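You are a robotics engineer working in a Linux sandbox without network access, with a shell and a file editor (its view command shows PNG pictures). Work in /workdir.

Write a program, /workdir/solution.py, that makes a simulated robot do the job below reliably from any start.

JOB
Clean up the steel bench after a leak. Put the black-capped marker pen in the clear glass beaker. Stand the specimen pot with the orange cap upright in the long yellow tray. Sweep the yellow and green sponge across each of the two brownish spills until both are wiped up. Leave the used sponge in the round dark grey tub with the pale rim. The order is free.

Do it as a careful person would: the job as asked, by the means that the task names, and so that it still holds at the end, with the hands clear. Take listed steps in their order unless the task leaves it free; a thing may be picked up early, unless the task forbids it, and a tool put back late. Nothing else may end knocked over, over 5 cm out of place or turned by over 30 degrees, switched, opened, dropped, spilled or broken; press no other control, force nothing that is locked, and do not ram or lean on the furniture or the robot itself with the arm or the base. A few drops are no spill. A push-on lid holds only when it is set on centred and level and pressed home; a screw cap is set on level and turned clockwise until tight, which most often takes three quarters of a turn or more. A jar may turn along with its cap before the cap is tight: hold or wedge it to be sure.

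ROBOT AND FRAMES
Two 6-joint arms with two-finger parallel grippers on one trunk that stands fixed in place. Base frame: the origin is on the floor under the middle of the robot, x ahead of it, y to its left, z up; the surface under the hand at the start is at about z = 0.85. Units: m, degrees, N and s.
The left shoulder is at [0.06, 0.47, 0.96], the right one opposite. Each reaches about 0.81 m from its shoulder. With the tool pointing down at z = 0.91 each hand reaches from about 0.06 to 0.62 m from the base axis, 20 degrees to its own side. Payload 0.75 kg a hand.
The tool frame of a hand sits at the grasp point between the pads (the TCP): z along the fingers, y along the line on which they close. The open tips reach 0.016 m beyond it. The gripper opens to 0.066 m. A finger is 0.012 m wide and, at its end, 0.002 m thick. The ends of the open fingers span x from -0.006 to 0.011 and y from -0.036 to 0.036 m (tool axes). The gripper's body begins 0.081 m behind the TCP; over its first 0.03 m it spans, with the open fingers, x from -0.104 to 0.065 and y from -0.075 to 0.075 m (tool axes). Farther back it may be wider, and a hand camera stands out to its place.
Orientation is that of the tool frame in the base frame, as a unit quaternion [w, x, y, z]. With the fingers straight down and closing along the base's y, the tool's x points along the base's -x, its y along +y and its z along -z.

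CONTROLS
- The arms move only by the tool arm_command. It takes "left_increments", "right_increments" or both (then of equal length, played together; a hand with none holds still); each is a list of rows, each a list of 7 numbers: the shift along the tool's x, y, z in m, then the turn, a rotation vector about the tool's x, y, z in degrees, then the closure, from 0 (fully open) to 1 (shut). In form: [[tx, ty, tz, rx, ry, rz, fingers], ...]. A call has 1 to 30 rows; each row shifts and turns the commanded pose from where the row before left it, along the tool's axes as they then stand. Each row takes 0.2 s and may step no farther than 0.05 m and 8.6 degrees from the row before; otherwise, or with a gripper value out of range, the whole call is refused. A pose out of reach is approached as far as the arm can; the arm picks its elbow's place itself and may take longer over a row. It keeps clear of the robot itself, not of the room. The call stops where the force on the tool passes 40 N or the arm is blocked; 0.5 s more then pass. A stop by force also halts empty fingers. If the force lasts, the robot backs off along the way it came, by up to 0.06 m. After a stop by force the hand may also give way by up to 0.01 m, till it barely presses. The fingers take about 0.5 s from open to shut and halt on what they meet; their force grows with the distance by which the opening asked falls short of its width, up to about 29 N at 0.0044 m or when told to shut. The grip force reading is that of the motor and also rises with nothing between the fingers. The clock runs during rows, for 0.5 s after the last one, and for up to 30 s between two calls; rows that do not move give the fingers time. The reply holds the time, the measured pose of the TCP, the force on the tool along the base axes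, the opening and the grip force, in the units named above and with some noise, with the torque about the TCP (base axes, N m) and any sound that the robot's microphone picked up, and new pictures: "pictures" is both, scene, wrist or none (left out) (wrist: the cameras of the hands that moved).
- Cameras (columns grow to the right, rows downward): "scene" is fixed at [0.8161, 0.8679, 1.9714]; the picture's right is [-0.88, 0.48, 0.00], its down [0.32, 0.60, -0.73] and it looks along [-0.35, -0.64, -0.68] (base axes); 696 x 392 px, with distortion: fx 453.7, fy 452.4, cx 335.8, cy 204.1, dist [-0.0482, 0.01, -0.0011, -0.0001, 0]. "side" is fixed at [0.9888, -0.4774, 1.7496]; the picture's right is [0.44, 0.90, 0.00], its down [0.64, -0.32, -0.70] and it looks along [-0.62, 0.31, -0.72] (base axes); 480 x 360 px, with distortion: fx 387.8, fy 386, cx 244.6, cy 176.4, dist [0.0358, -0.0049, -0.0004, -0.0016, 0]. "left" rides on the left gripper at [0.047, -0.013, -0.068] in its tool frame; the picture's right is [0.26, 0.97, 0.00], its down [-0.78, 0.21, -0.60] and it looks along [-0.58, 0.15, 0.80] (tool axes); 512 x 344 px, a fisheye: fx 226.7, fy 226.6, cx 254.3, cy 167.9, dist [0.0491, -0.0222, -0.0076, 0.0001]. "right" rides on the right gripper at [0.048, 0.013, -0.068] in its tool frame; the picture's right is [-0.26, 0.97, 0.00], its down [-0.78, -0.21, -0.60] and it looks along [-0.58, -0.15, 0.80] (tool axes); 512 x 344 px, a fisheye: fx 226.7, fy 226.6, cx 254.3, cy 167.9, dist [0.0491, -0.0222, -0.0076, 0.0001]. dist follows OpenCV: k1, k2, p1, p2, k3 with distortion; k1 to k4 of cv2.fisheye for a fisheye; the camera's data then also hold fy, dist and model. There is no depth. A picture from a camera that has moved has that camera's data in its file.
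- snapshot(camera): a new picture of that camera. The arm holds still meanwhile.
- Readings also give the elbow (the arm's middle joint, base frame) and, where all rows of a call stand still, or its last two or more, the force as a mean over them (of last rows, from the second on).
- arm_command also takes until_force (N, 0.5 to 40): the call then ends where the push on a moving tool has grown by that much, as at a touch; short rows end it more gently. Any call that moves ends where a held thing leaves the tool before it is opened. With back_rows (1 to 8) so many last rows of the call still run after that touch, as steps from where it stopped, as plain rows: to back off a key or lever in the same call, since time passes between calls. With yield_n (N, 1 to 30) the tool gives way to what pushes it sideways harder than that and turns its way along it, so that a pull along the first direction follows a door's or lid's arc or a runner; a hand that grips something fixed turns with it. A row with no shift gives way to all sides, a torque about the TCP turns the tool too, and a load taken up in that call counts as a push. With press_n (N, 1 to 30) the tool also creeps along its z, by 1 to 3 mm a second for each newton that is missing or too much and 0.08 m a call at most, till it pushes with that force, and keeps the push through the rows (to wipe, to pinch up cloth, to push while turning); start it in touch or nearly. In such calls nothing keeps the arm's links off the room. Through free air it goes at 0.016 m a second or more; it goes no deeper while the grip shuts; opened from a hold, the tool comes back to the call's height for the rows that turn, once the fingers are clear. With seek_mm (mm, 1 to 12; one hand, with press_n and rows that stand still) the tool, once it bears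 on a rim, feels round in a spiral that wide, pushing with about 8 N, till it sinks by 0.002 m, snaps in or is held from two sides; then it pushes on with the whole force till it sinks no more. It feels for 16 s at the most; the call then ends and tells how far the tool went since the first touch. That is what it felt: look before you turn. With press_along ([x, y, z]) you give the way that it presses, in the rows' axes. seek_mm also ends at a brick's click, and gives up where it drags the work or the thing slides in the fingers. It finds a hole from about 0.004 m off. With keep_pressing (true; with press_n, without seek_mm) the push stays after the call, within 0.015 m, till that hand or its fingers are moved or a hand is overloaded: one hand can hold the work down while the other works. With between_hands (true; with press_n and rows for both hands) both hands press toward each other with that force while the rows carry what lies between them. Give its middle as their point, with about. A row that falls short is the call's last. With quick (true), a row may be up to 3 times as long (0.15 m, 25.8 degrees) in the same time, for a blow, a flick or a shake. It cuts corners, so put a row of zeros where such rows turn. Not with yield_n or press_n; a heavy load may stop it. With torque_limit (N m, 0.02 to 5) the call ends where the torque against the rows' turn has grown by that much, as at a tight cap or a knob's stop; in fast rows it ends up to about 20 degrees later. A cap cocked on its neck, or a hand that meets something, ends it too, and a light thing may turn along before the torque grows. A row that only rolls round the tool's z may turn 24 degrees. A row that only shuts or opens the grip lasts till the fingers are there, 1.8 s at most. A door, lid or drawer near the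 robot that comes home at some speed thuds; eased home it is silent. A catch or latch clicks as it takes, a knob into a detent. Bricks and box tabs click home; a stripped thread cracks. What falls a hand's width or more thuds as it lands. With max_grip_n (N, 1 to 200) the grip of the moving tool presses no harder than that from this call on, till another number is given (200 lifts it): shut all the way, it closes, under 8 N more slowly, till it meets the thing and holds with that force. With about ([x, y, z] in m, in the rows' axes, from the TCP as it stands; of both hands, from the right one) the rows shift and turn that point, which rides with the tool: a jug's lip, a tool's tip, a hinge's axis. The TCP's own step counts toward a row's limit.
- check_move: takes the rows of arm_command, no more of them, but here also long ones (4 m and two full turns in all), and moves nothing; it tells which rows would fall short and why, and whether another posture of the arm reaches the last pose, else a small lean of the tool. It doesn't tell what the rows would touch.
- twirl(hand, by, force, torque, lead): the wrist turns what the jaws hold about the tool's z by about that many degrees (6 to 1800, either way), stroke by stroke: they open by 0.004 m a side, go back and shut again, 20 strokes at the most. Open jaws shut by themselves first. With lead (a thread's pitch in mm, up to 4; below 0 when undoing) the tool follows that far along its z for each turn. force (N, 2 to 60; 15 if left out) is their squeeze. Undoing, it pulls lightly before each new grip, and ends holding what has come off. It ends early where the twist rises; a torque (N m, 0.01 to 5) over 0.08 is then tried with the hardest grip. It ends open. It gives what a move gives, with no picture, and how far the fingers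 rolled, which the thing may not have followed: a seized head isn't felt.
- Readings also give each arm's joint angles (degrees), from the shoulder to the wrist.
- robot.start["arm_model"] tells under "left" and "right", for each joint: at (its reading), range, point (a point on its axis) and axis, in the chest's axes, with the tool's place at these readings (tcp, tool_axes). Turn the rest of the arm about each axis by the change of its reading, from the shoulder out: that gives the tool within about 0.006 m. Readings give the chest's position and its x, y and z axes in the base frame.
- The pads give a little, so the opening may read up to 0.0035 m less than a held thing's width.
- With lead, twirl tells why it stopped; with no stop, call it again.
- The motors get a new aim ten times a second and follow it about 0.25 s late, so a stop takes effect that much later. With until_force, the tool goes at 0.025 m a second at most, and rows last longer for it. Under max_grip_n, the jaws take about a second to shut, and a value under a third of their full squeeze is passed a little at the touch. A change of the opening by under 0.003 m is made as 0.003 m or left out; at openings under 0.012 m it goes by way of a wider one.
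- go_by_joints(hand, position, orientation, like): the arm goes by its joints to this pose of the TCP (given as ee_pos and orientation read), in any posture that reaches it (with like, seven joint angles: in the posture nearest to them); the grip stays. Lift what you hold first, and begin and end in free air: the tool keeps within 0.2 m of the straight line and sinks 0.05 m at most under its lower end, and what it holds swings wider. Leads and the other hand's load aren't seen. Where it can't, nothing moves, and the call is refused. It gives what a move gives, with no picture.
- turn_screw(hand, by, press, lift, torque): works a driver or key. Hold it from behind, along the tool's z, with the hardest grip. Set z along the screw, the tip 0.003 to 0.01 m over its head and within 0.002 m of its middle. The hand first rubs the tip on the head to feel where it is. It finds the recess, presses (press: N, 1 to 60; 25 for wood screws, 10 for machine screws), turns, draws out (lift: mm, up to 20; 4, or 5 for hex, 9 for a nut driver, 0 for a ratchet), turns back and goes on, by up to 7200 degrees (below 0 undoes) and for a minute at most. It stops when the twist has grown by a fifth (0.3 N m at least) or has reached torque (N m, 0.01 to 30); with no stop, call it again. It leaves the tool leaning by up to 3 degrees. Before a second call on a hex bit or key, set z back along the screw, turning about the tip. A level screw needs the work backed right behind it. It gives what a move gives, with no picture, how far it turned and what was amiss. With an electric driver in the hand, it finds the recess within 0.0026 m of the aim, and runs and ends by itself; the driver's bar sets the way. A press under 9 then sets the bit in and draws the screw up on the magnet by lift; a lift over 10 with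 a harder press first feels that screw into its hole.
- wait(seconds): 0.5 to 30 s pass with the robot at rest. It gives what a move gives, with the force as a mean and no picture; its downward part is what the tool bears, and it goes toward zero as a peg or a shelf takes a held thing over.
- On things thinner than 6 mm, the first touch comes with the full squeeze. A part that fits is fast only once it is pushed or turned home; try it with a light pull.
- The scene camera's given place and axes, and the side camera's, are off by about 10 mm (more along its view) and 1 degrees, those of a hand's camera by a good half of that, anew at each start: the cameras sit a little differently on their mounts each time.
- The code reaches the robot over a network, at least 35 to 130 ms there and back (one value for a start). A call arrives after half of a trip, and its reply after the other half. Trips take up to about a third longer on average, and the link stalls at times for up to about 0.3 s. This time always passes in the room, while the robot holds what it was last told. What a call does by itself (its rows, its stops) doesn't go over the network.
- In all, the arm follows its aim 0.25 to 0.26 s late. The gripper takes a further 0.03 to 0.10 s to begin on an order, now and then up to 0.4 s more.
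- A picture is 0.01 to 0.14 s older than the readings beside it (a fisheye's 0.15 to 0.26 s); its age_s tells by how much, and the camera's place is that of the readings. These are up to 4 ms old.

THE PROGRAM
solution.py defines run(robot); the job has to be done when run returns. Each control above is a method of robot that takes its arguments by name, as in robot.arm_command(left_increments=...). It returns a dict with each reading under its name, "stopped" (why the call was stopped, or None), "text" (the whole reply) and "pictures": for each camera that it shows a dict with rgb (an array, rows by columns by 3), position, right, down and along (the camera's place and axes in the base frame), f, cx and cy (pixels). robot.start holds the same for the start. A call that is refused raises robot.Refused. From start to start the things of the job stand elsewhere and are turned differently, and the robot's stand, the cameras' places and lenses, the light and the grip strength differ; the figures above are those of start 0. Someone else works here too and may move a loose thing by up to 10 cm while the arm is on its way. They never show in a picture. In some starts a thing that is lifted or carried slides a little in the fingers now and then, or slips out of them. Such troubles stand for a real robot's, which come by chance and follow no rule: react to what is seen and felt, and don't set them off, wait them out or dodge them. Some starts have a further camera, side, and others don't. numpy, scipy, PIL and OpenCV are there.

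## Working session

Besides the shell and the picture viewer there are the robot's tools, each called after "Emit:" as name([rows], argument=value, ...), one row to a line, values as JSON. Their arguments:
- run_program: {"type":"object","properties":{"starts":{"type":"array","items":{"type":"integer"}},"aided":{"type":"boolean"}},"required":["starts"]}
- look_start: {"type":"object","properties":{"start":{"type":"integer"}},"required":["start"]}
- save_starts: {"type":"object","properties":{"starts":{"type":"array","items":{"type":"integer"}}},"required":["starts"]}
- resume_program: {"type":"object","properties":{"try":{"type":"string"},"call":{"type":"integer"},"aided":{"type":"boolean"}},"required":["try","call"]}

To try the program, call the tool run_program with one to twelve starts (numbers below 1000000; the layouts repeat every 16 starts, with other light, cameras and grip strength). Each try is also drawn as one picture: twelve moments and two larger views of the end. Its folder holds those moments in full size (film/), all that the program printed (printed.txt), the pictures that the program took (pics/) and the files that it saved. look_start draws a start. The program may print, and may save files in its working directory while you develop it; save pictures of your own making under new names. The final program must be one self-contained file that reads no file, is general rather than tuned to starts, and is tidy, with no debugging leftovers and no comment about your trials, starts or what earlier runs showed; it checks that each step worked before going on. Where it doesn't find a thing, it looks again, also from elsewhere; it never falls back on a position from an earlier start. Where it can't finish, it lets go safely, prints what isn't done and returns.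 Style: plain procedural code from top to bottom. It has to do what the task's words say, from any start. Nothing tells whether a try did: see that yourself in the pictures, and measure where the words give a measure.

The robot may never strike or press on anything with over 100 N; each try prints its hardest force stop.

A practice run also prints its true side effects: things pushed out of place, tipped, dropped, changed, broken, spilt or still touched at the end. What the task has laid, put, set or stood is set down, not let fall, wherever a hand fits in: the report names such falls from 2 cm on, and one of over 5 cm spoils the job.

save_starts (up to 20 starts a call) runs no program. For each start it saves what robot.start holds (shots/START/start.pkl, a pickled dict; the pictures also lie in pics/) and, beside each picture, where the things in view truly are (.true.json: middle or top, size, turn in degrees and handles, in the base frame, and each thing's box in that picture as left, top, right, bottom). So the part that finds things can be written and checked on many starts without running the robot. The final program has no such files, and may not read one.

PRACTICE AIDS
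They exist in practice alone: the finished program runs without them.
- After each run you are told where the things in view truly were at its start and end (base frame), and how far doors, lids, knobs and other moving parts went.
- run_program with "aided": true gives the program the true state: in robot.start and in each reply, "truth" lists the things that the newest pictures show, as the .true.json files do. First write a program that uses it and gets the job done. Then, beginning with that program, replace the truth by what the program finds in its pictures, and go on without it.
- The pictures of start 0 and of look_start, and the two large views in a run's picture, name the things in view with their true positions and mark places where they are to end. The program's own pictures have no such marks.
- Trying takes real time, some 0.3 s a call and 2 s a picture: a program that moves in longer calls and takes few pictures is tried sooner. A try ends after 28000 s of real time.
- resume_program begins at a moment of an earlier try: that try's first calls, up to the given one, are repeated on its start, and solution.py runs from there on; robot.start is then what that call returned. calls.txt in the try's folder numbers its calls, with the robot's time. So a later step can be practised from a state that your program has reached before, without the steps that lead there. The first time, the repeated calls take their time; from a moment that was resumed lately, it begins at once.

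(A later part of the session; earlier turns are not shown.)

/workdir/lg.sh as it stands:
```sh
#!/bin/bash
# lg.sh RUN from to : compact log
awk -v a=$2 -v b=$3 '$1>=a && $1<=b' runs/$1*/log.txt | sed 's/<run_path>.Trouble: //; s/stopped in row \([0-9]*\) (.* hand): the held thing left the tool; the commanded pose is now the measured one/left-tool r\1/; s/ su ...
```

Emit:
run_program(starts=[0,1,3,4,5,7,8,10])

```text
start 0: the program ran to its end; ended at 426 s after 272 calls; force stops 0; side effects: none; picture: runs/022_start0/film.png
truly, at the start (base frame, m): marker pen middle [0.412, 0.147, 0.859], turned 177.0 degrees; lab beaker middle [0.447, 0.298, 0.897], turned 23.0 degrees; specimen pot middle [0.305, -0.13, 0.884], turned 90.0 degrees; drip tray top [0.296, 0.364, 0.854], turned -81.0 degrees; sponge middle [0.322, 0.069, 0.866]; waste tub middle [0.393, -0.514, 0.92], turned -9.0 degrees; pot cap middle [0.305, -0.13, 0.915], turned 90.0 degrees; tube cap middle [0.567, 0.152, 0.948], turned -99.0 degrees; tube cap middle [0.567, 0.188, 0.948], turned -110.0 degrees; tube cap middle [0.603, 0.116, 0.948], turned -66.0 degrees; yellow drip tray middle [0.296, 0.366, 0.871], turned -81.0 degrees; sample tube middle [0.567, 0.152, 0.903], turned -99.0 degrees; tube cap middle [0.603, 0.188, 0.948], turned -77.0 degrees; sample tube middle [0.567, 0.188, 0.903], turned -110.0 degrees; tube cap middle [0.603, 0.224, 0.948], turned -88.0 degrees; sample tube middle [0.603, 0.116, 0.903], turned -66.0 degrees
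truly, at the end (base frame, m): marker pen middle [0.457, 0.285, 0.92], turned 95.0 degrees; lab beaker middle [0.448, 0.298, 0.897], turned 23.0 degrees; specimen pot middle [0.302, 0.351, 0.888], turned 42.0 degrees; drip tray top [0.296, 0.364, 0.854], turned -81.0 degrees; sponge middle [0.389, -0.508, 0.87]; waste tub middle [0.393, -0.514, 0.92], turned -9.0 degrees; pot cap middle [0.302, 0.351, 0.919], turned 42.0 degrees; yellow drip tray middle [0.296, 0.366, 0.871], turned -81.0 degrees; wire loop middle [0.582, -0.472, 0.96], turned 90.0 degrees; wire loop middle [0.582, -0.428, 0.96], turned 90.0 degrees; pot cap middle [0.57, 0.63, 0.915], turned -85.0 degrees; loop stand middle [0.575, -0.45, 0.872], turned -90.0 degrees; white tube rack middle [0.585, 0.36, 0.875], turned -90.0 degrees; specimen pot middle [0.57, 0.63, 0.884], turned -85.0 degrees; incubator switch middle [0.65, -0.7, 1.111], turned to 0.0 degrees (shut 0.0, open 90.0); tube cap middle [0.603, 0.224, 0.948], turned -88.0 degrees
truly, parts that move: turntable disc turns from 0 (shut) to 360 (open) degrees: 0 at the start, 0 to 0 on the way, 0 at the end; incubator switch turns from 0 (shut) to 90 (open) degrees: 0 at the start, 0 to 0 on the way, 0 at the end; steriliser switch turns from 0 (shut) to 90 (open) degrees: 0 at the start, 0 to 0 on the way, 0 at the end; incubator door turns from 0 (shut) to 110 (open) degrees: 0 at the start, 0 to 0 on the way, 0 at the end

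start 1: the program ran to its end; ended at 702 s after 436 calls; force stops 0; side effects: none; picture: runs/022_start1/film.png
truly, at the start (base frame, m): marker pen middle [0.489, 0.152, 0.859], turned -51.0 degrees; lab beaker middle [0.542, 0.328, 0.897], turned 5.0 degrees; specimen pot middle [0.355, -0.08, 0.884], turned 90.0 degrees; drip tray top [0.424, 0.465, 0.854], turned 25.0 degrees; sponge middle [0.38, 0.169, 0.866]; waste tub middle [0.44, -0.464, 0.92], turned 62.0 degrees; pot cap middle [0.355, -0.08, 0.915], turned 90.0 degrees; tube cap middle [0.617, 0.202, 0.948], turned -99.0 degrees; tube cap middle [0.617, 0.238, 0.948], turned -110.0 degrees; wire loop middle [0.631, -0.422, 0.96], turned 90.0 degrees; wire loop middle [0.631, -0.378, 0.96], turned 90.0 degrees; tube cap middle [0.653, 0.166, 0.948], turned -66.0 degrees; sample tube middle [0.617, 0.202, 0.903], turned -99.0 degrees; tube cap middle [0.653, 0.238, 0.948], turned -77.0 degrees; sample tube middle [0.617, 0.238, 0.903], turned -110.0 degrees; tube cap middle [0.653, 0.274, 0.948], turned -88.0 degrees
truly, at the end (base frame, m): marker pen middle [0.55, 0.344, 0.921], turned -136.0 degrees; lab beaker middle [0.544, 0.328, 0.897], turned 5.0 degrees; specimen pot middle [0.436, 0.465, 0.888], turned 119.0 degrees; drip tray top [0.424, 0.465, 0.854], turned 25.0 degrees; sponge middle [0.434, -0.462, 0.87]; waste tub middle [0.44, -0.464, 0.92], turned 62.0 degrees; pot cap middle [0.436, 0.465, 0.919], turned 119.0 degrees; yellow drip tray middle [0.423, 0.465, 0.871], turned 25.0 degrees; wire loop middle [0.631, -0.422, 0.96], turned 90.0 degrees; wire loop middle [0.631, -0.378, 0.96], turned 90.0 degrees; loop stand middle [0.625, -0.4, 0.872],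 turned -90.0 degrees; white tube rack middle [0.635, 0.41, 0.875], turned -90.0 degrees; tube cap middle [0.617, 0.238, 0.948], turned -110.0 degrees; incubator switch middle [0.7, -0.65, 1.111], turned to 0.0 degrees (shut 0.0, open 90.0); tube cap middle [0.653, 0.274, 0.948], turned -88.0 degrees; pot cap middle [0.62, 0.68, 0.915], turned -85.0 degrees
truly, parts that move: incubator switch turns from 0 (shut) to 90 (open) degrees: 0 at the start, 0 to 0 on the way, 0 at the end; turntable disc turns from 0 (shut) to 360 (open) degrees: 0 at the start, 0 to 0 on the way, 0 at the end; top bench unit drawer slides from 0 (shut) to 475 (open) mm: 0 at the start, 0 to 0 on the way, 0 at the end; steriliser switch turns from 0 (shut) to 90 (open) degrees: 0 at the start, 0 to 0 on the way, 0 at the end; incubator door turns from 0 (shut) to 110 (open) degrees: 0 at the start, 0 to 0 on the way, 0 at the end
Trouble: the pot is not where it was
Trouble: the pot is not where it was
Trouble: the pen slipped out of the fingers

start 3: the program ran to its end; ended at 507 s after 309 calls; force stops 0; side effects: none; picture: runs/022_start3/film.png
truly, at the start (base frame, m): marker pen middle [0.431, 0.082, 0.859], turned 92.0 degrees; lab beaker middle [0.374, 0.286, 0.897], turned -47.0 degrees; specimen pot middle [0.255, -0.08, 0.884], turned 90.0 degrees; drip tray top [0.329, 0.488, 0.854], turned 95.0 degrees; sponge middle [0.327, 0.156, 0.866]; waste tub middle [0.325, -0.476, 0.92], turned 172.0 degrees; wire loop middle [0.531, -0.422, 0.96], turned 90.0 degrees; tube cap middle [0.517, 0.202, 0.948], turned -99.0 degrees; tube cap middle [0.517, 0.238, 0.948], turned -110.0 degrees; wire loop middle [0.531, -0.378, 0.96], turned 90.0 degrees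; tube cap middle [0.553, 0.166, 0.948], turned -66.0 degrees; tube cap middle [0.553, 0.238, 0.948], turned -77.0 degrees; tube cap middle [0.553, 0.274, 0.948], turned -88.0 degrees; incubator switch middle [0.6, -0.65, 1.111], turned to 0.0 degrees (shut 0.0, open 90.0); sample tube middle [0.517, 0.202, 0.903], turned -99.0 degrees; sample tube middle [0.517, 0.238, 0.903], turned -110.0 degrees
truly, at the end (base frame, m): marker pen middle [0.367, 0.273, 0.92], turned -118.0 degrees; lab beaker middle [0.374, 0.286, 0.897], turned -47.0 degrees; specimen pot middle [0.327, 0.491, 0.888], turned -32.0 degrees; drip tray top [0.329, 0.488, 0.854], turned 95.0 degrees; sponge middle [0.32, -0.48, 0.87]; waste tub middle [0.325, -0.476, 0.92], turned 172.0 degrees; pot cap middle [0.327, 0.491, 0.919], turned -32.0 degrees; yellow drip tray middle [0.329, 0.487, 0.871], turned 95.0 degrees; wire loop middle [0.531, -0.422, 0.96], turned 90.0 degrees; wire loop middle [0.531, -0.378, 0.96], turned 90.0 degrees; incubator switch middle [0.6, -0.65, 1.111], turned to 0.0 degrees (shut 0.0, open 90.0); loop stand middle [0.525, -0.4, 0.872], turned -90.0 degrees; white tube rack middle [0.535, 0.41, 0.875], turned -90.0 degrees; tube cap middle [0.553, 0.274, 0.948], turned -88.0 degrees; tube cap middle [0.517, 0.238, 0.948], turned -110.0 degrees; pot cap middle [0.52, 0.68, 0.915], turned -85.0 degrees
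truly, parts that move: incubator switch turns from 0 (shut) to 90 (open) degrees: 0 at the start, 0 to 0 on the way, 0 at the end; turntable disc turns from 0 (shut) to 360 (open) degrees: 0 at the start, 0 to 0 on the way, 0 at the end; top bench unit drawer slides from 0 (shut) to 475 (open) mm: 0 at the start, 0 to 0 on the way, 0 at the end; steriliser switch turns from 0 (shut) to 90 (open) degrees: 0 at the start, 0 to 0 on the way, 0 at the end; block heater switch turns from 0 (shut) to 90 (open) degrees: 0 at the start, 0 to 0 on the way, 0 at the end; incubator door turns from 0 (shut) to 110 (open) degrees: 0 at the start, 0 to 0 on the way, 0 at the end
Trouble: the pen is not where it was

start 4: the program did not end by itself; ended at 35 s after 30 calls; force stops 0; side effects: sponge was laid on the spill, not wiped over it; picture: runs/022_start4/film.png
truly, at the start (base frame, m): marker pen middle [0.574, 0.113, 0.859], turned -39.0 degrees; lab beaker middle [0.555, 0.263, 0.897], turned 62.0 degrees; specimen pot middle [0.405, -0.13, 0.884], turned 90.0 degrees; drip tray top [0.455, 0.293, 0.854], turned 87.0 degrees; sponge middle [0.425, 0.084, 0.866]; waste tub middle [0.488, -0.411, 0.92], turned 79.0 degrees; pot cap middle [0.405, -0.13, 0.915], turned 90.0 degrees; yellow drip tray middle [0.455, 0.292, 0.871], turned 87.0 degrees
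truly, at the end (base frame, m): marker pen middle [0.574, 0.113, 0.859], turned -39.0 degrees; lab beaker middle [0.555, 0.263, 0.897], turned 62.0 degrees; specimen pot middle [0.405, -0.13, 0.884], turned 90.0 degrees; drip tray top [0.455, 0.293, 0.854], turned 87.0 degrees; sponge middle [0.425, 0.084, 0.866]; waste tub middle [0.488, -0.411, 0.92], turned 79.0 degrees; yellow drip tray middle [0.455, 0.292, 0.871], turned 87.0 degrees; wire loop middle [0.682, -0.472, 0.96], turned 90.0 degrees; wire loop middle [0.682, -0.428, 0.96], turned 90.0 degrees; pot cap middle [0.405, -0.13, 0.915], turned 90.0 degrees; loop stand middle [0.675, -0.45, 0.872], turned -90.0 degrees
truly, parts that move: turntable disc turns from 0 (shut) to 360 (open) degrees: 0 at the start, 0 to 0 on the way, 0 at the end

start 5: the program ran to its end; ended at 435 s after 319 calls; force stops 0; side effects: none; picture: runs/022_start5/film.png
truly, at the start (base frame, m): marker pen middle [0.442, 0.175, 0.859], turned 114.0 degrees; lab beaker middle [0.42, 0.335, 0.897], turned -84.0 degrees; specimen pot middle [0.255, -0.08, 0.884], turned 90.0 degrees; drip tray top [0.297, 0.407, 0.854], turned 95.0 degrees; sponge middle [0.304, 0.155, 0.866]; waste tub middle [0.335, -0.471, 0.92], turned -58.0 degrees; wire loop middle [0.531, -0.422, 0.96], turned 90.0 degrees; wire loop middle [0.531, -0.378, 0.96], turned 90.0 degrees; pot cap middle [0.255, -0.08, 0.915], turned 90.0 degrees; tube cap middle [0.517, 0.202, 0.948], turned -99.0 degrees; incubator switch middle [0.6, -0.65, 1.111], turned to 0.0 degrees (shut 0.0, open 90.0); tube cap middle [0.517, 0.238, 0.948], turned -110.0 degrees; loop stand middle [0.525, -0.4, 0.872], turned -90.0 degrees; tube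 cap middle [0.553, 0.166, 0.948], turned -66.0 degrees; sample tube middle [0.517, 0.202, 0.903], turned -99.0 degrees; tube cap middle [0.553, 0.238, 0.948], turned -77.0 degrees
truly, at the end (base frame, m): marker pen middle [0.409, 0.323, 0.921], turned -123.0 degrees; lab beaker middle [0.421, 0.334, 0.897], turned -84.0 degrees; specimen pot middle [0.299, 0.401, 0.888], turned 73.0 degrees; drip tray top [0.297, 0.407, 0.854], turned 95.0 degrees; sponge middle [0.328, -0.476, 0.87]; waste tub middle [0.335, -0.471, 0.92], turned -58.0 degrees; pot cap middle [0.299, 0.401, 0.919], turned 73.0 degrees; yellow drip tray middle [0.297, 0.405, 0.871], turned 95.0 degrees; wire loop middle [0.531, -0.422, 0.96], turned 90.0 degrees; wire loop middle [0.531, -0.378, 0.96], turned 90.0 degrees; incubator switch middle [0.6, -0.65, 1.111], turned to 0.0 degrees (shut 0.0, open 90.0); white tube rack middle [0.535, 0.41, 0.875], turned -90.0 degrees; loop stand middle [0.525, -0.4, 0.872], turned -90.0 degrees; tube cap middle [0.517, 0.238, 0.948], turned -110.0 degrees; tube cap middle [0.553, 0.274, 0.948], turned -88.0 degrees; pot cap middle [0.52, 0.68, 0.915], turned -85.0 degrees
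truly, parts that move: incubator switch turns from 0 (shut) to 90 (open) degrees: 0 at the start, 0 to 0 on the way, 0 at the end; turntable disc turns from 0 (shut) to 360 (open) degrees: 0 at the start, 0 to 0 on the way, 0 at the end; block heater switch turns from 0 (shut) to 90 (open) degrees: 0 at the start, 0 to 0 on the way, 0 at the end; steriliser switch turns from 0 (shut) to 90 (open) degrees: 0 at the start, 0 to 0 on the way, 0 at the end; incubator door turns from 0 (shut) to 110 (open) degrees: 0 at the start, 0 to 0 on the way, 0 at the end

start 7: the program ran to its end; ended at 1219 s after 895 calls; force stops 0; side effects: none; picture: runs/022_start7/film.png
truly, at the start (base frame, m): marker pen middle [0.511, 0.071, 0.859], turned -70.0 degrees; lab beaker middle [0.518, 0.272, 0.897], turned -121.0 degrees; specimen pot middle [0.355, -0.18, 0.884], turned 90.0 degrees; drip tray top [0.362, 0.316, 0.854], turned 68.0 degrees; sponge middle [0.396, 0.077, 0.866]; waste tub middle [0.43, -0.472, 0.92], turned 83.0 degrees; pot cap middle [0.355, -0.18, 0.915], turned 90.0 degrees; yellow drip tray middle [0.361, 0.315, 0.871], turned 68.0 degrees; pot cap middle [0.62, 0.58, 0.915], turned -85.0 degrees; specimen pot middle [0.62, 0.58, 0.884], turned -85.0 degrees
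truly, at the end (base frame, m): marker pen middle [0.513, 0.255, 0.921], turned 74.0 degrees; lab beaker middle [0.519, 0.27, 0.897], turned -121.0 degrees; specimen pot middle [0.367, 0.318, 0.888], turned 135.0 degrees; drip tray top [0.362, 0.316, 0.854], turned 68.0 degrees; sponge middle [0.44, -0.482, 0.87]; waste tub middle [0.43, -0.473, 0.92], turned 83.0 degrees; pot cap middle [0.367, 0.318, 0.919], turned 135.0 degrees; yellow drip tray middle [0.361, 0.315, 0.871], turned 68.0 degrees; wire loop middle [0.631, -0.478, 0.96], turned 90.0 degrees; wire loop middle [0.631, -0.522, 0.96], turned 90.0 degrees; loop stand middle [0.625, -0.5, 0.872], turned -90.0 degrees; blue cloth middle [0.443, 0.762, 0.851], its own corners [[0.572, 0.643, 0.851], [0.564, 0.882, 0.852], [0.322, 0.876, 0.851], [0.33, 0.637, 0.851]], 100% lying open; white tube rack middle [0.635, 0.31, 0.875], turned -90.0 degrees; turntable disc middle [0.64, -0.34, 0.877], turned to 0.0 degrees (shut 0.0, open 360.0)
truly, parts that move: turntable disc turns from 0 (shut) to 360 (open) degrees: 0 at the start, 0 to 0 on the way, 0 at the end; outfeed button slides from 0 (shut) to 3 (open) mm: -0 at the start, -0 to -0 on the way, -0 at the end; top bench unit drawer slides from 0 (shut) to 475 (open) mm: 0 at the start, 0 to 0 on the way, 0 at the end; steriliser switch turns from 0 (shut) to 90 (open) degrees: 0 at the start, 0 to 0 on the way, 0 at the end; incubator switch turns from 0 (shut) to 90 (open) degrees: 0 at the start, 0 to 0 on the way, 0 at the end
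Trouble: some of a spill is still there
Trouble: some of a spill is still there
Trouble: some of a spill is still there
Trouble: some of a spill is still there
Trouble: some of a spill is still there
Trouble: some of a spill is still there
Trouble: some of a spill is still there
Trouble: some of a spill is still there
Trouble: some of a spill is still there
Trouble: some of a spill is still there

start 8: the program ran to its end; ended at 666 s after 492 calls; force stops 0; side effects: none; picture: runs/022_start8/film.png
truly, at the start (base frame, m): marker pen middle [0.459, 0.075, 0.859], turned -7.0 degrees; lab beaker middle [0.433, 0.225, 0.897], turned 132.0 degrees; specimen pot middle [0.305, -0.13, 0.884], turned 90.0 degrees; drip tray top [0.388, 0.418, 0.854], turned -112.0 degrees; sponge middle [0.303, 0.194, 0.866]; waste tub middle [0.385, -0.485, 0.92], turned -107.0 degrees; pot cap middle [0.305, -0.13, 0.915], turned 90.0 degrees; yellow drip tray middle [0.388, 0.42, 0.871], turned -112.0 degrees; pot cap middle [0.57, 0.63, 0.915], turned -85.0 degrees; specimen pot middle [0.57, 0.63, 0.884], turned -85.0 degrees; white tube rack middle [0.585, 0.36, 0.875], turned -90.0 degrees; tube cap middle [0.567, 0.188, 0.948], turned -110.0 degrees; tube cap middle [0.603, 0.224, 0.948], turned -88.0 degrees
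truly, at the end (base frame, m): marker pen middle [0.436, 0.193, 0.918], turned -77.0 degrees; lab beaker middle [0.433, 0.239, 0.897], turned 133.0 degrees; specimen pot middle [0.389, 0.418, 0.888], turned -98.0 degrees; drip tray top [0.388, 0.418, 0.854], turned -112.0 degrees; sponge middle [0.382, -0.487, 0.87]; waste tub middle [0.385, -0.485, 0.92], turned -107.0 degrees; pot cap middle [0.389, 0.418, 0.919], turned -98.0 degrees; yellow drip tray middle [0.388, 0.42, 0.871], turned -112.0 degrees; wire loop middle [0.582, -0.472, 0.96], turned 90.0 degrees; wire loop middle [0.582, -0.428, 0.96], turned 90.0 degrees; loop stand middle [0.575, -0.45, 0.872], turned -90.0 degrees; pot cap middle [0.57, 0.63, 0.915], turned -85.0 degrees; specimen pot middle [0.57, 0.63, 0.884], turned -85.0 degrees; white tube rack middle [0.585, 0.36, 0.875], turned -90.0 degrees; incubator switch middle [0.65, -0.7, 1.111], turned to 0.0 degrees (shut 0.0, open 90.0); turntable disc middle [0.59, -0.29, 0.877], turned to 0.0 degrees (shut 0.0, open 360.0)
truly, parts that move: turntable disc turns from 0 (shut) to 360 (open) degrees: 0 at the start, 0 to 0 on the way, 0 at the end; incubator switch turns from 0 (shut) to 90 (open) degrees: 0 at the start, 0 to 0 on the way, 0 at the end; outfeed button slides from 0 (shut) to 3 (open) mm: -0 at the start, -0 to -0 on the way, -0 at the end; block heater switch turns from 0 (shut) to 90 (open) degrees: 0 at the start, 0 to 0 on the way, 0 at the end; steriliser switch turns from 0 (shut) to 90 (open) degrees: 0 at the start, 0 to 0 on the way, 0 at the end; incubator door turns from 0 (shut) to 110 (open) degrees: 0 at the start, 0 to 0 on the way, 0 at the end
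Trouble: the pen is nowhere to be seen
Trouble: the pen is nowhere to be seen
Trouble: the pen is nowhere to be seen
Trouble: the pen is nowhere to be seen
Trouble: the pen is nowhere to be seen
Trouble: the pen is nowhere to be seen
Trouble: the pen is nowhere to be seen
Trouble: the pen is nowhere to be seen
Trouble: the pen is nowhere to be seen
Trouble: the pen is nowhere to be seen
Trouble: the pen is nowhere to be seen
Not done: putting the pen in the beaker

start 10: the program ran to its end; ended at 283 s after 174 calls; force stops 0; side effects: sponge was laid on the spill, not wiped over it; picture: runs/022_start10/film.png
truly, at the start (base frame, m): marker pen middle [0.458, 0.051, 0.859], turned -179.0 degrees; lab beaker middle [0.286, 0.232, 0.897], turned -60.0 degrees; specimen pot middle [0.255, -0.13, 0.884], turned 90.0 degrees; drip tray top [0.31, 0.363, 0.854], turned 16.0 degrees; sponge middle [0.31, 0.125, 0.866]; waste tub middle [0.333, -0.574, 0.92], turned 56.0 degrees; pot cap middle [0.255, -0.13, 0.915], turned 90.0 degrees; yellow drip tray middle [0.308, 0.363, 0.871], turned 16.0 degrees; pot cap middle [0.52, 0.63, 0.915], turned -85.0 degrees; white tube rack middle [0.535, 0.36, 0.875], turned -90.0 degrees; specimen pot middle [0.52, 0.63, 0.884], turned -85.0 degrees; tube cap middle [0.553, 0.224, 0.948], turned -88.0 degrees; tube cap middle [0.517, 0.188, 0.948], turned -110.0 degrees; petri dish lid middle [0.54, -0.15, 0.861], turned -90.0 degrees; blood agar dish middle [0.54, -0.15, 0.857], turned -90.0 degrees; petri dish lid middle [0.535, -0.035, 0.861], turned -65.0 degrees
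truly, at the end (base frame, m): marker pen middle [0.301, 0.237, 0.921], turned 31.0 degrees; lab beaker middle [0.286, 0.232, 0.897], turned -60.0 degrees; specimen pot middle [0.308, 0.361, 0.888], turned 40.0 degrees; drip tray top [0.31, 0.363, 0.854], turned 16.0 degrees; sponge middle [0.31, 0.125, 0.866]; waste tub middle [0.333, -0.574, 0.92], turned 56.0 degrees; pot cap middle [0.308, 0.361, 0.919], turned 40.0 degrees; wire loop middle [0.532, -0.472, 0.96], turned 90.0 degrees; wire loop middle [0.532, -0.428, 0.96], turned 90.0 degrees; yellow drip tray middle [0.308, 0.363, 0.871], turned 16.0 degrees; loop stand middle [0.525, -0.45, 0.872], turned -90.0 degrees; pot cap middle [0.52, 0.63, 0.915], turned -85.0 degrees; incubator switch middle [0.6, -0.7, 1.111], turned to 0.0 degrees (shut 0.0, open 90.0); white tube rack middle [0.535, 0.36, 0.875], turned -90.0 degrees; specimen pot middle [0.52, 0.63, 0.884], turned -85.0 degrees; turntable disc middle [0.54, -0.29, 0.877], turned to 0.0 degrees (shut 0.0, open 360.0)
truly, parts that move: turntable disc turns from 0 (shut) to 360 (open) degrees: 0 at the start, 0 to 0 on the way, 0 at the end; incubator switch turns from 0 (shut) to 90 (open) degrees: 0 at the start, 0 to 0 on the way, 0 at the end
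Trouble: the pen slipped out of the fingers
Trouble: no way to take the sponge
Trouble: no way to take the sponge
Trouble: no way to take the sponge
Trouble: no way to take the sponge
Trouble: no way to take the sponge
Trouble: no way to take the sponge
Trouble: no way to take the sponge
Trouble: no way to take the sponge
Trouble: no way to take the sponge
Trouble: no way to take the sponge
Trouble: no way to take the sponge
Trouble: no way to take the sponge
Trouble: no way to take the sponge
Trouble: no way to take the sponge
Trouble: no way to take the sponge
Trouble: no way to take the sponge
Trouble: no way to take the sponge
Trouble: no way to take the sponge
Not done: wiping up the spills
Not done: leaving the sponge in the tub
```

```bash
cd /workdir; free -m | head -2; ls -la runs/022_start4/ | head -12; tail -5 runs/022_start4/printed.txt; tail -4 runs/022_start4/log.txt | cut -c1-150; grep -h END runs/022_start0/log.txt | tail -1; grep -h END runs/022_start7/log.txt | tail -1; echo; ./lg.sh 022_start8 120 260 | grep -v "  go" | head -50
```

```text
               total        used        free      shared  buff/cache   available
Mem:            3984         341        3408          13         457        3643
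total 1188
drwxr-xr-x  4 agent agent    4096 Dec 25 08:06 .
drwxr-xr-x 49 agent agent    4096 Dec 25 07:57 ..
-rw-r--r--  1 agent agent     544 Jan  1  1970 calls.txt
drwxr-xr-x  2 agent agent    4096 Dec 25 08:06 film
-rw-r--r--  1 agent agent 1109634 Jan  1  1970 film.png
-rw-r--r--  1 agent agent    1160 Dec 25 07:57 log.txt
drwxr-xr-x  2 agent agent    4096 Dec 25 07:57 pics
-rw-r--r--  1 agent agent       0 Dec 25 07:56 printed.txt
-rw-r--r--  1 agent agent   80432 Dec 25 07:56 solution.py
  34.6 agree tray [0.4509, 0.2893, 0.886] yaw 87 sup 0.00 view 0.00 0.7s
  34.6 agree beaker [0.5521, 0.2568, 0.945] yaw 0 sup 0.00 view 0.00 2.5s
  34.6 agree pot [0.3969, -0.1321, 0.9145] yaw 0 sup 0.00 view 0.00 3.5s
  34.6 agree sponge [0.4205, 0.0762, 0.882] yaw 140 sup 0.00 view 0.00 1.1s
 425.8 END park_hands True cpu 0 real 1578
1218.8 END park_hands True cpu 0 real 4485

 125.7 lower True at [0.389,0.420,0.919] goal [0.390,0.419,0.897] F [-0.7,-2.1,17.2]
 127.9 fingers left (0.066,) 0.065 0.1
 130.5 update tray [0.386,0.415,0.894] yaw 73 sup 0.83 view 0.79 tcp [0.409,0.370,0.991] hl [113,35] (p16)
 130.5 update pot [0.388,0.419,0.924] yaw 0 sup 1.00 view 1.00 tcp [0.409,0.370,0.991] hl [113,35]
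 130.5 confirmed tray True
 130.5 END stand_pot_in_tray True cpu 12 real 774
 130.5 STEP put_pen_in_beaker
 130.5 PICK left pen [0.456,0.085,0.859] yaw -5 0.6
 134.6 fingers left (0.046,) 0.045 0.1
 134.6 go left [0.374,0.092,0.952] hl [-5,20]
 142.1 chose {'turn': 0,'lean': 20,'shift': -0.05,'cost': 0.333} cost 0.6
 143.2 update pen [0.458,0.087,0.858] yaw -3 sup 0.93 view 1.00 tcp [0.375,0.092,0.949] hl [-5,20] (p17)
 150.2 update pen [0.458,0.085,0.860] yaw -3 sup 0.87 view 1.00 tcp [0.398,0.089,0.897] hl [-3,20] (p18)
 155.9 lower True at [0.408,0.088,0.867] goal [0.407,0.088,0.855] F [-3.1,2.1,12.2]
 158.9 fingers left (0,22) 0.015 18.9
 161.1 go left [0.431,0.215,1.106] hl [75,-67] (p19)
 167.7 chose {'heading': 75,'tilt': 8} cost 0.0
 167.7 go left [0.414,0.302,1.107] hl [75,-37]
 169.4 chose None cost 3.3
 170.4 update beaker [0.423,0.229,0.943] yaw 0 sup 0.94 view 0.85 tcp [0.412,0.300,1.110] hl [75,-37] (p20)
 170.4 go left [0.426,0.214,1.104] hl [75,-67]
 173.9 update beaker None tcp [0.426,0.213,1.098] hl [75,-67] (p21)
 177.9 update beaker [0.424,0.228,0.947] yaw 0 sup 1.00 view 0.35 tcp [0.434,0.208,1.073] hl [75,-76] (p22)
 186.2 lower False at [0.435,0.207,1.046] goal [0.434,0.207,1.048] F [3.4,0.5,5]
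 191.4 lower True at [0.437,0.211,0.978] goal [0.436,0.213,0.948] F [1.8,1.7,13.5]
 193.8 fingers left (0.066,) 0.065 0.0
 197.0 update beaker [0.425,0.243,0.951] yaw 0 sup 0.96 view 1.00 tcp [0.454,0.278,1.061] hl [76,-77] (p23)
 197.0 go left [0.391,0.188,1.063] hl [58,30]
 204.6 chose None cost 4.3
 205.6 update beaker [0.429,0.248,0.946] yaw 0 sup 0.68 view 1.00 tcp [0.390,0.186,1.067] hl [58,29] (p24)
 205.6 go left [0.443,0.271,1.073] hl [59,-12]
 210.8 chose None cost 3.1
 211.8 update beaker [0.429,0.242,0.945] yaw 0 sup 0.95 view 1.00 tcp [0.444,0.273,1.074] hl [59,-12] (p25)
 211.8 confirmed beaker False
 211.8 FIND pen
 211.8 go left [0.433,0.219,1.09] hl [56,0]
 214.8 chose None cost 3.7
 215.9 go left [0.325,0.167,1.057] hl [26,30] (p26)
 218.3 chose None cost 4.5
 221.8 agree pen None 3.3s (p29)
 221.8 go right [0.3,-0.32,1.13] hl [35,0]
 221.8 go left [0.32,0.47,1.14] hl [0,0]
 231.7 go right [0.3,-0.11,1.13] hl [45,0] (p30)
 235.2 go right [0.38,-0.17,1.13] hl [40,10] (p31)
 237.8 go left [0.3,0.16,1.13] hl [5,0] (p32)
 237.8 go right [0.32,-0.47,1.14] hl [0,0]
 245.7 go left [0.39,0.22,1.13] hl [10,10] (p33)
 248.4 go left [0.37,0.35,1.13] hl [15,0] (p34)
 251.2 go left [0.44,0.47,1.13] hl [25,0] (p35)
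 254.2 go left [0.29,0.48,1.13] hl [25,0] (p36)
```

```bash
cd /workdir; ls; wc -l src/*.py; cat src/10_head.py src/20_geometry.py src/30_motion.py
```

```text
build.sh
collect.py
cy.sh
debug.py
dump.py
ed.py
ev.py
ev2.py
exp.py
expbase.py
fing.pkl
fing.py
geo.py
kin.py
lg.sh
lib.py
mont.py
mt.py
pc.py
pics
pv.py
r1.py
r2.py
r3.py
r4.py
runs
shots
solution.py
src
start0
t1.py
t10.py
t11.py
t2.py
t3.py
t4.py
t5.py
t6.py
t7.py
t8.py
t8b.py
t9.py
top.py
truepose.py
v
   24 src/10_head.py
   90 src/20_geometry.py
  112 src/30_motion.py
   96 src/40_plan.py
  204 src/50_camera.py
  242 src/60_find.py
   98 src/70_track.py
   33 src/75_spill.py
  445 src/80_act.py
  300 src/90_job.py
 1644 total
"""Clean up the bench: pen into the beaker, pot into the tray, wipe the spills, sponge into the tub."""
import cv2
import numpy as np
from scipy.optimize import least_squares
from scipy.spatial.transform import Rotation

BENCH = 0.85
UP = np.array([0.0, 0.0, 1.0])
HANDS = ('left', 'right')

# The arms. Joints: waist, shoulder, elbow, forearm roll, wrist pitch, wrist roll.
SHOULDER = {'left': np.array([0.06, 0.47, 0.96]), 'right': np.array([0.06, -0.47, 0.96])}
UPPER_ARM, FOREARM, WRIST_TO_TCP, ELBOW_OFFSET = 0.3059, 0.300, 0.1997, 11.31
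JOINT_LOW = np.array([-110.0, -70.0, 40.0, -170.0, 14.0, -168.0])
JOINT_HIGH = np.array([110.0, 66.0, 150.0, 170.0, 126.0, 168.0])
OPEN = 0.066
TIP = 0.016

rig = {}     # the robot, its last reply and what is known about each arm
world = {}   # the things, as last seen


class Trouble(Exception):
    """A step didn't go as it should."""
# ---------------------------------------------------------------- geometry

def turn(axis, degrees):
    """Rotation matrix about the x, y or z axis (0, 1 or 2)."""
    c, s = np.cos(np.radians(degrees)), np.sin(np.radians(degrees))
    i, j = (axis + 1) % 3, (axis + 2) % 3
    m = np.eye(3)
    m[i, i], m[i, j], m[j, i], m[j, j] = c, -s, s, c
    return m


def wrap(degrees, period=360):
    return (degrees + period / 2) % period - period / 2


def bearing(vector):
    return np.degrees(np.arctan2(vector[1], vector[0]))


def along(degrees):
    """Level unit vector with this bearing."""
    return turn(2, degrees)[:, 0]


def tool_axes(heading, lean):
    """Fingers closing level, across the heading, and leaning that way from straight down."""
    return turn(2, heading) @ turn(1, 180 - lean)


def heading_and_lean(axes):
    heading = bearing(axes[:, 1]) - 90
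    return wrap(heading), np.degrees(np.arctan2(axes[:, 2] @ along(heading), -axes[2, 2]))


def arm_pose(hand, q):
    """Place and axes of the TCP at these joint angles, then the elbow's and the wrist's places."""
    axes = turn(2, q[0]) @ turn(1, q[1])
    elbow = SHOULDER[hand] + UPPER_ARM * (axes @ turn(1, ELBOW_OFFSET))[:, 2]
    axes = axes @ turn(1, q[2])
    wrist = elbow + FOREARM * axes[:, 2]
    axes = axes @ turn(2, q[3]) @ turn(1, q[4]) @ turn(2, q[5])
    return wrist + WRIST_TO_TCP * axes[:, 2], axes, elbow, wrist


def arm_joints(hand, place, axes):
    """Joint angles for a pose of the TCP; a straight arm where it is too far."""
    d = place - WRIST_TO_TCP * axes[:, 2] - SHOULDER[hand]
    cosine = np.clip((d @ d - UPPER_ARM ** 2 - FOREARM ** 2) / (2 * UPPER_ARM * FOREARM), -1, 1)
    bend = np.arccos(cosine)
    rise = np.arctan2(np.hypot(d[0], d[1]), d[2]) - np.arctan2(FOREARM * np.sin(bend), UPPER_ARM + FOREARM * cosine)
    q = [bearing(d), np.degrees(rise) - ELBOW_OFFSET, np.degrees(bend) + ELBOW_OFFSET]
    w = (turn(2, q[0]) @ turn(1, q[1] + q[2])).T @ axes
    return np.array(q + [bearing(w[:, 2]), np.degrees(np.arccos(np.clip(w[2, 2], -1, 1))), bearing([-w[2, 0], w[2, 1]])])


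def joint_room(q):
    """Degrees left to the nearest end of the range that is used."""
    return min((q - JOINT_LOW).min(), (JOINT_HIGH - q).min())


def straight(start, end):
    """Poses on the straight way from one pose to another, without the first."""
    twist = Rotation.from_matrix(start[1].T @ end[1]).as_rotvec()
    count = int(max(np.linalg.norm(end[0] - start[0]) / 0.02, np.degrees(np.linalg.norm(twist)) / 5)) + 1
    return [(start[0] + t * (end[0] - start[0]), start[1] @ Rotation.from_rotvec(t * twist).as_matrix())
            for t in np.linspace(0, 1, count + 1)[1:]]


def to_polar(hand, pose):
    """A pose as reach, bearing, height, heading from that bearing, and lean."""
    d = pose[0] - SHOULDER[hand]
    heading, lean = heading_and_lean(pose[1])
    return np.array([np.hypot(d[0], d[1]), bearing(d), pose[0][2], wrap(heading - bearing(d)), lean])


def from_polar(hand, polar):
    place = SHOULDER[hand] + polar[0] * along(polar[1])
    place[2] = polar[2]
    return place, tool_axes(polar[1] + polar[3], polar[4])


def swing(hand, corners):
    """Poses on the way round the shoulder through these polar corners, without the first."""
    poses = []
    for a, b in zip(corners, corners[1:]):
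        d = b - a
        count = int(max(np.hypot(d[0], d[2]) / 0.025, abs(d[1]) * max(a[0], b[0]) / 1.5,
                        np.hypot(d[1] + d[3], d[4]) / 6)) + 1
        poses += [from_polar(hand, a + t * d) for t in np.linspace(0, 1, count + 1)[1:]]
    return poses
# ---------------------------------------------------------------- moving the arms

def tcp(hand):
    w, x, y, z = rig['reply'][hand + '_orientation']
    return np.array(rig['reply'][hand + '_ee_pos']), Rotation.from_quat([x, y, z, w]).as_matrix()


def opening(hand):
    return rig['reply'][hand + '_gripper_width']


def lag_range(hand, q):
    """How far each joint's command leads it (degrees) when it turns backward and forward against its friction."""
    place, _, _, wrist = arm_pose(hand, q)
    reach = np.linalg.norm(((place + wrist) / 2 - SHOULDER[hand])[:2])
    return np.array([-0.15, -4.5 * reach, -0.8, -0.2, -0.7, -0.1]), np.array([0.15, 0.3, 0.1, 0.2, -0.3, 0.1])


def follow(hand, poses, pressing=False):
    """Run through the poses with the joints' friction allowed for. Returns why the arm stopped early, or None.

    What the arm falls short by is made up in the next move, unless it is pressing on something.
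    """
    arm = rig[hand]
    while poses:
        q, lag, rows = arm_joints(hand, *tcp(hand)), arm['lag'], []
        sent = arm_pose(hand, q + lag)[:2]
        while poses and len(rows) <= 22:
            goal, poses = arm_joints(hand, *poses[0]), poses[1:]
            q, lag = goal, np.clip(lag + 10 * (goal - q), *lag_range(hand, goal))
            place, axes = arm_pose(hand, q + lag)[:2]
            shift = place - sent[0]
            twist = Rotation.from_matrix(sent[1].T @ axes).as_rotvec()
            parts = int(max(np.linalg.norm(shift) / 0.045, np.degrees(np.linalg.norm(twist)) / 8)) + 1
            for k in range(parts):
                now = sent[1] @ Rotation.from_rotvec(twist * k / parts).as_matrix()
                rows.append([*(now.T @ shift / parts).tolist(), *np.degrees(twist / parts).tolist(), arm['closure']])
            sent = place, axes
        stopped = command(hand, rows)
        if stopped:
            return stopped
        reached = arm_joints(hand, *tcp(hand))
        arm['lag'] = q + lag - reached if pressing else np.clip(q + lag - reached, *lag_range(hand, reached))
    return None


def command(hand, rows, **options):
    try:
        rig['reply'] = rig['robot'].arm_command(**{hand + '_increments': rows}, pictures='none', **options)
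    except rig['robot'].Refused as refusal:
        return 'refused: %s' % refusal
    if rig['reply']['stopped']:
        rig[hand]['lag'] = np.clip(0.0, *lag_range(hand, arm_joints(hand, *tcp(hand))))
    return rig['reply']['stopped']


def grips(hand):
    """Whether the fingers still feel what the hand took."""
    low, high = GRIP[rig[hand]['held']['form']]['reads']
    return low < opening(hand) < high and rig['reply'][hand + '_grasp_force'] > 2.5


def move(hand, poses, pressing=False):
    """Follow the poses to their end. A stop for a load that turns out to be still in the fingers is passed over."""
    for _ in range(8):
        stopped = follow(hand, poses, pressing)
        if rig[hand]['held'] and not grips(hand):
            raise Trouble('the %s slipped out of the fingers' % rig[hand]['held']['name'])
        if not stopped:
            return
        if 'left the tool' not in stopped:
            break
        place, axes = tcp(hand)
        poses = poses[np.argmin([np.linalg.norm(p - place) + 0.1 * np.linalg.norm(a - axes) for p, a in poses]):]
    raise Trouble(stopped)


def move_through(hand, corners):
    poses = [tcp(hand)]
    for corner in corners:
        poses += straight(poses[-1], corner)
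    move(hand, poses[1:])


def reach(hand, pose, within=0.002):
    """Go straight to a pose and correct until the reading is that near to it."""
    for _ in range(4):
        move_through(hand, [pose])
        if np.linalg.norm(tcp(hand)[0] - pose[0]) < within:
            return


def shifted(pose, up=0.0, back=0.0):
    return pose[0] + up * UP - back * pose[1][:, 2], pose[1]


def lower(hand, pose):
    """Sink toward a pose in short steps. Tells whether something bore the hand on the way."""
    start = tcp(hand)[0]
    for goal in np.linspace(start, pose[0], int(np.linalg.norm(pose[0] - start) / 0.003) + 2)[1:]:
        move(hand, [(goal, pose[1])], pressing=True)
        if tcp(hand)[0][2] - goal[2] > 0.0035:
            return True
    return False


def set_fingers(hand, width, force=200):
    """Open or shut the fingers to a width, pressing no harder than the force."""
    closure = rig[hand]['closure'] = float(1 - width / OPEN)
    for _ in range(3):
        if not command(hand, [[0.0] * 6 + [closure]] * 3, max_grip_n=force):
            return
```

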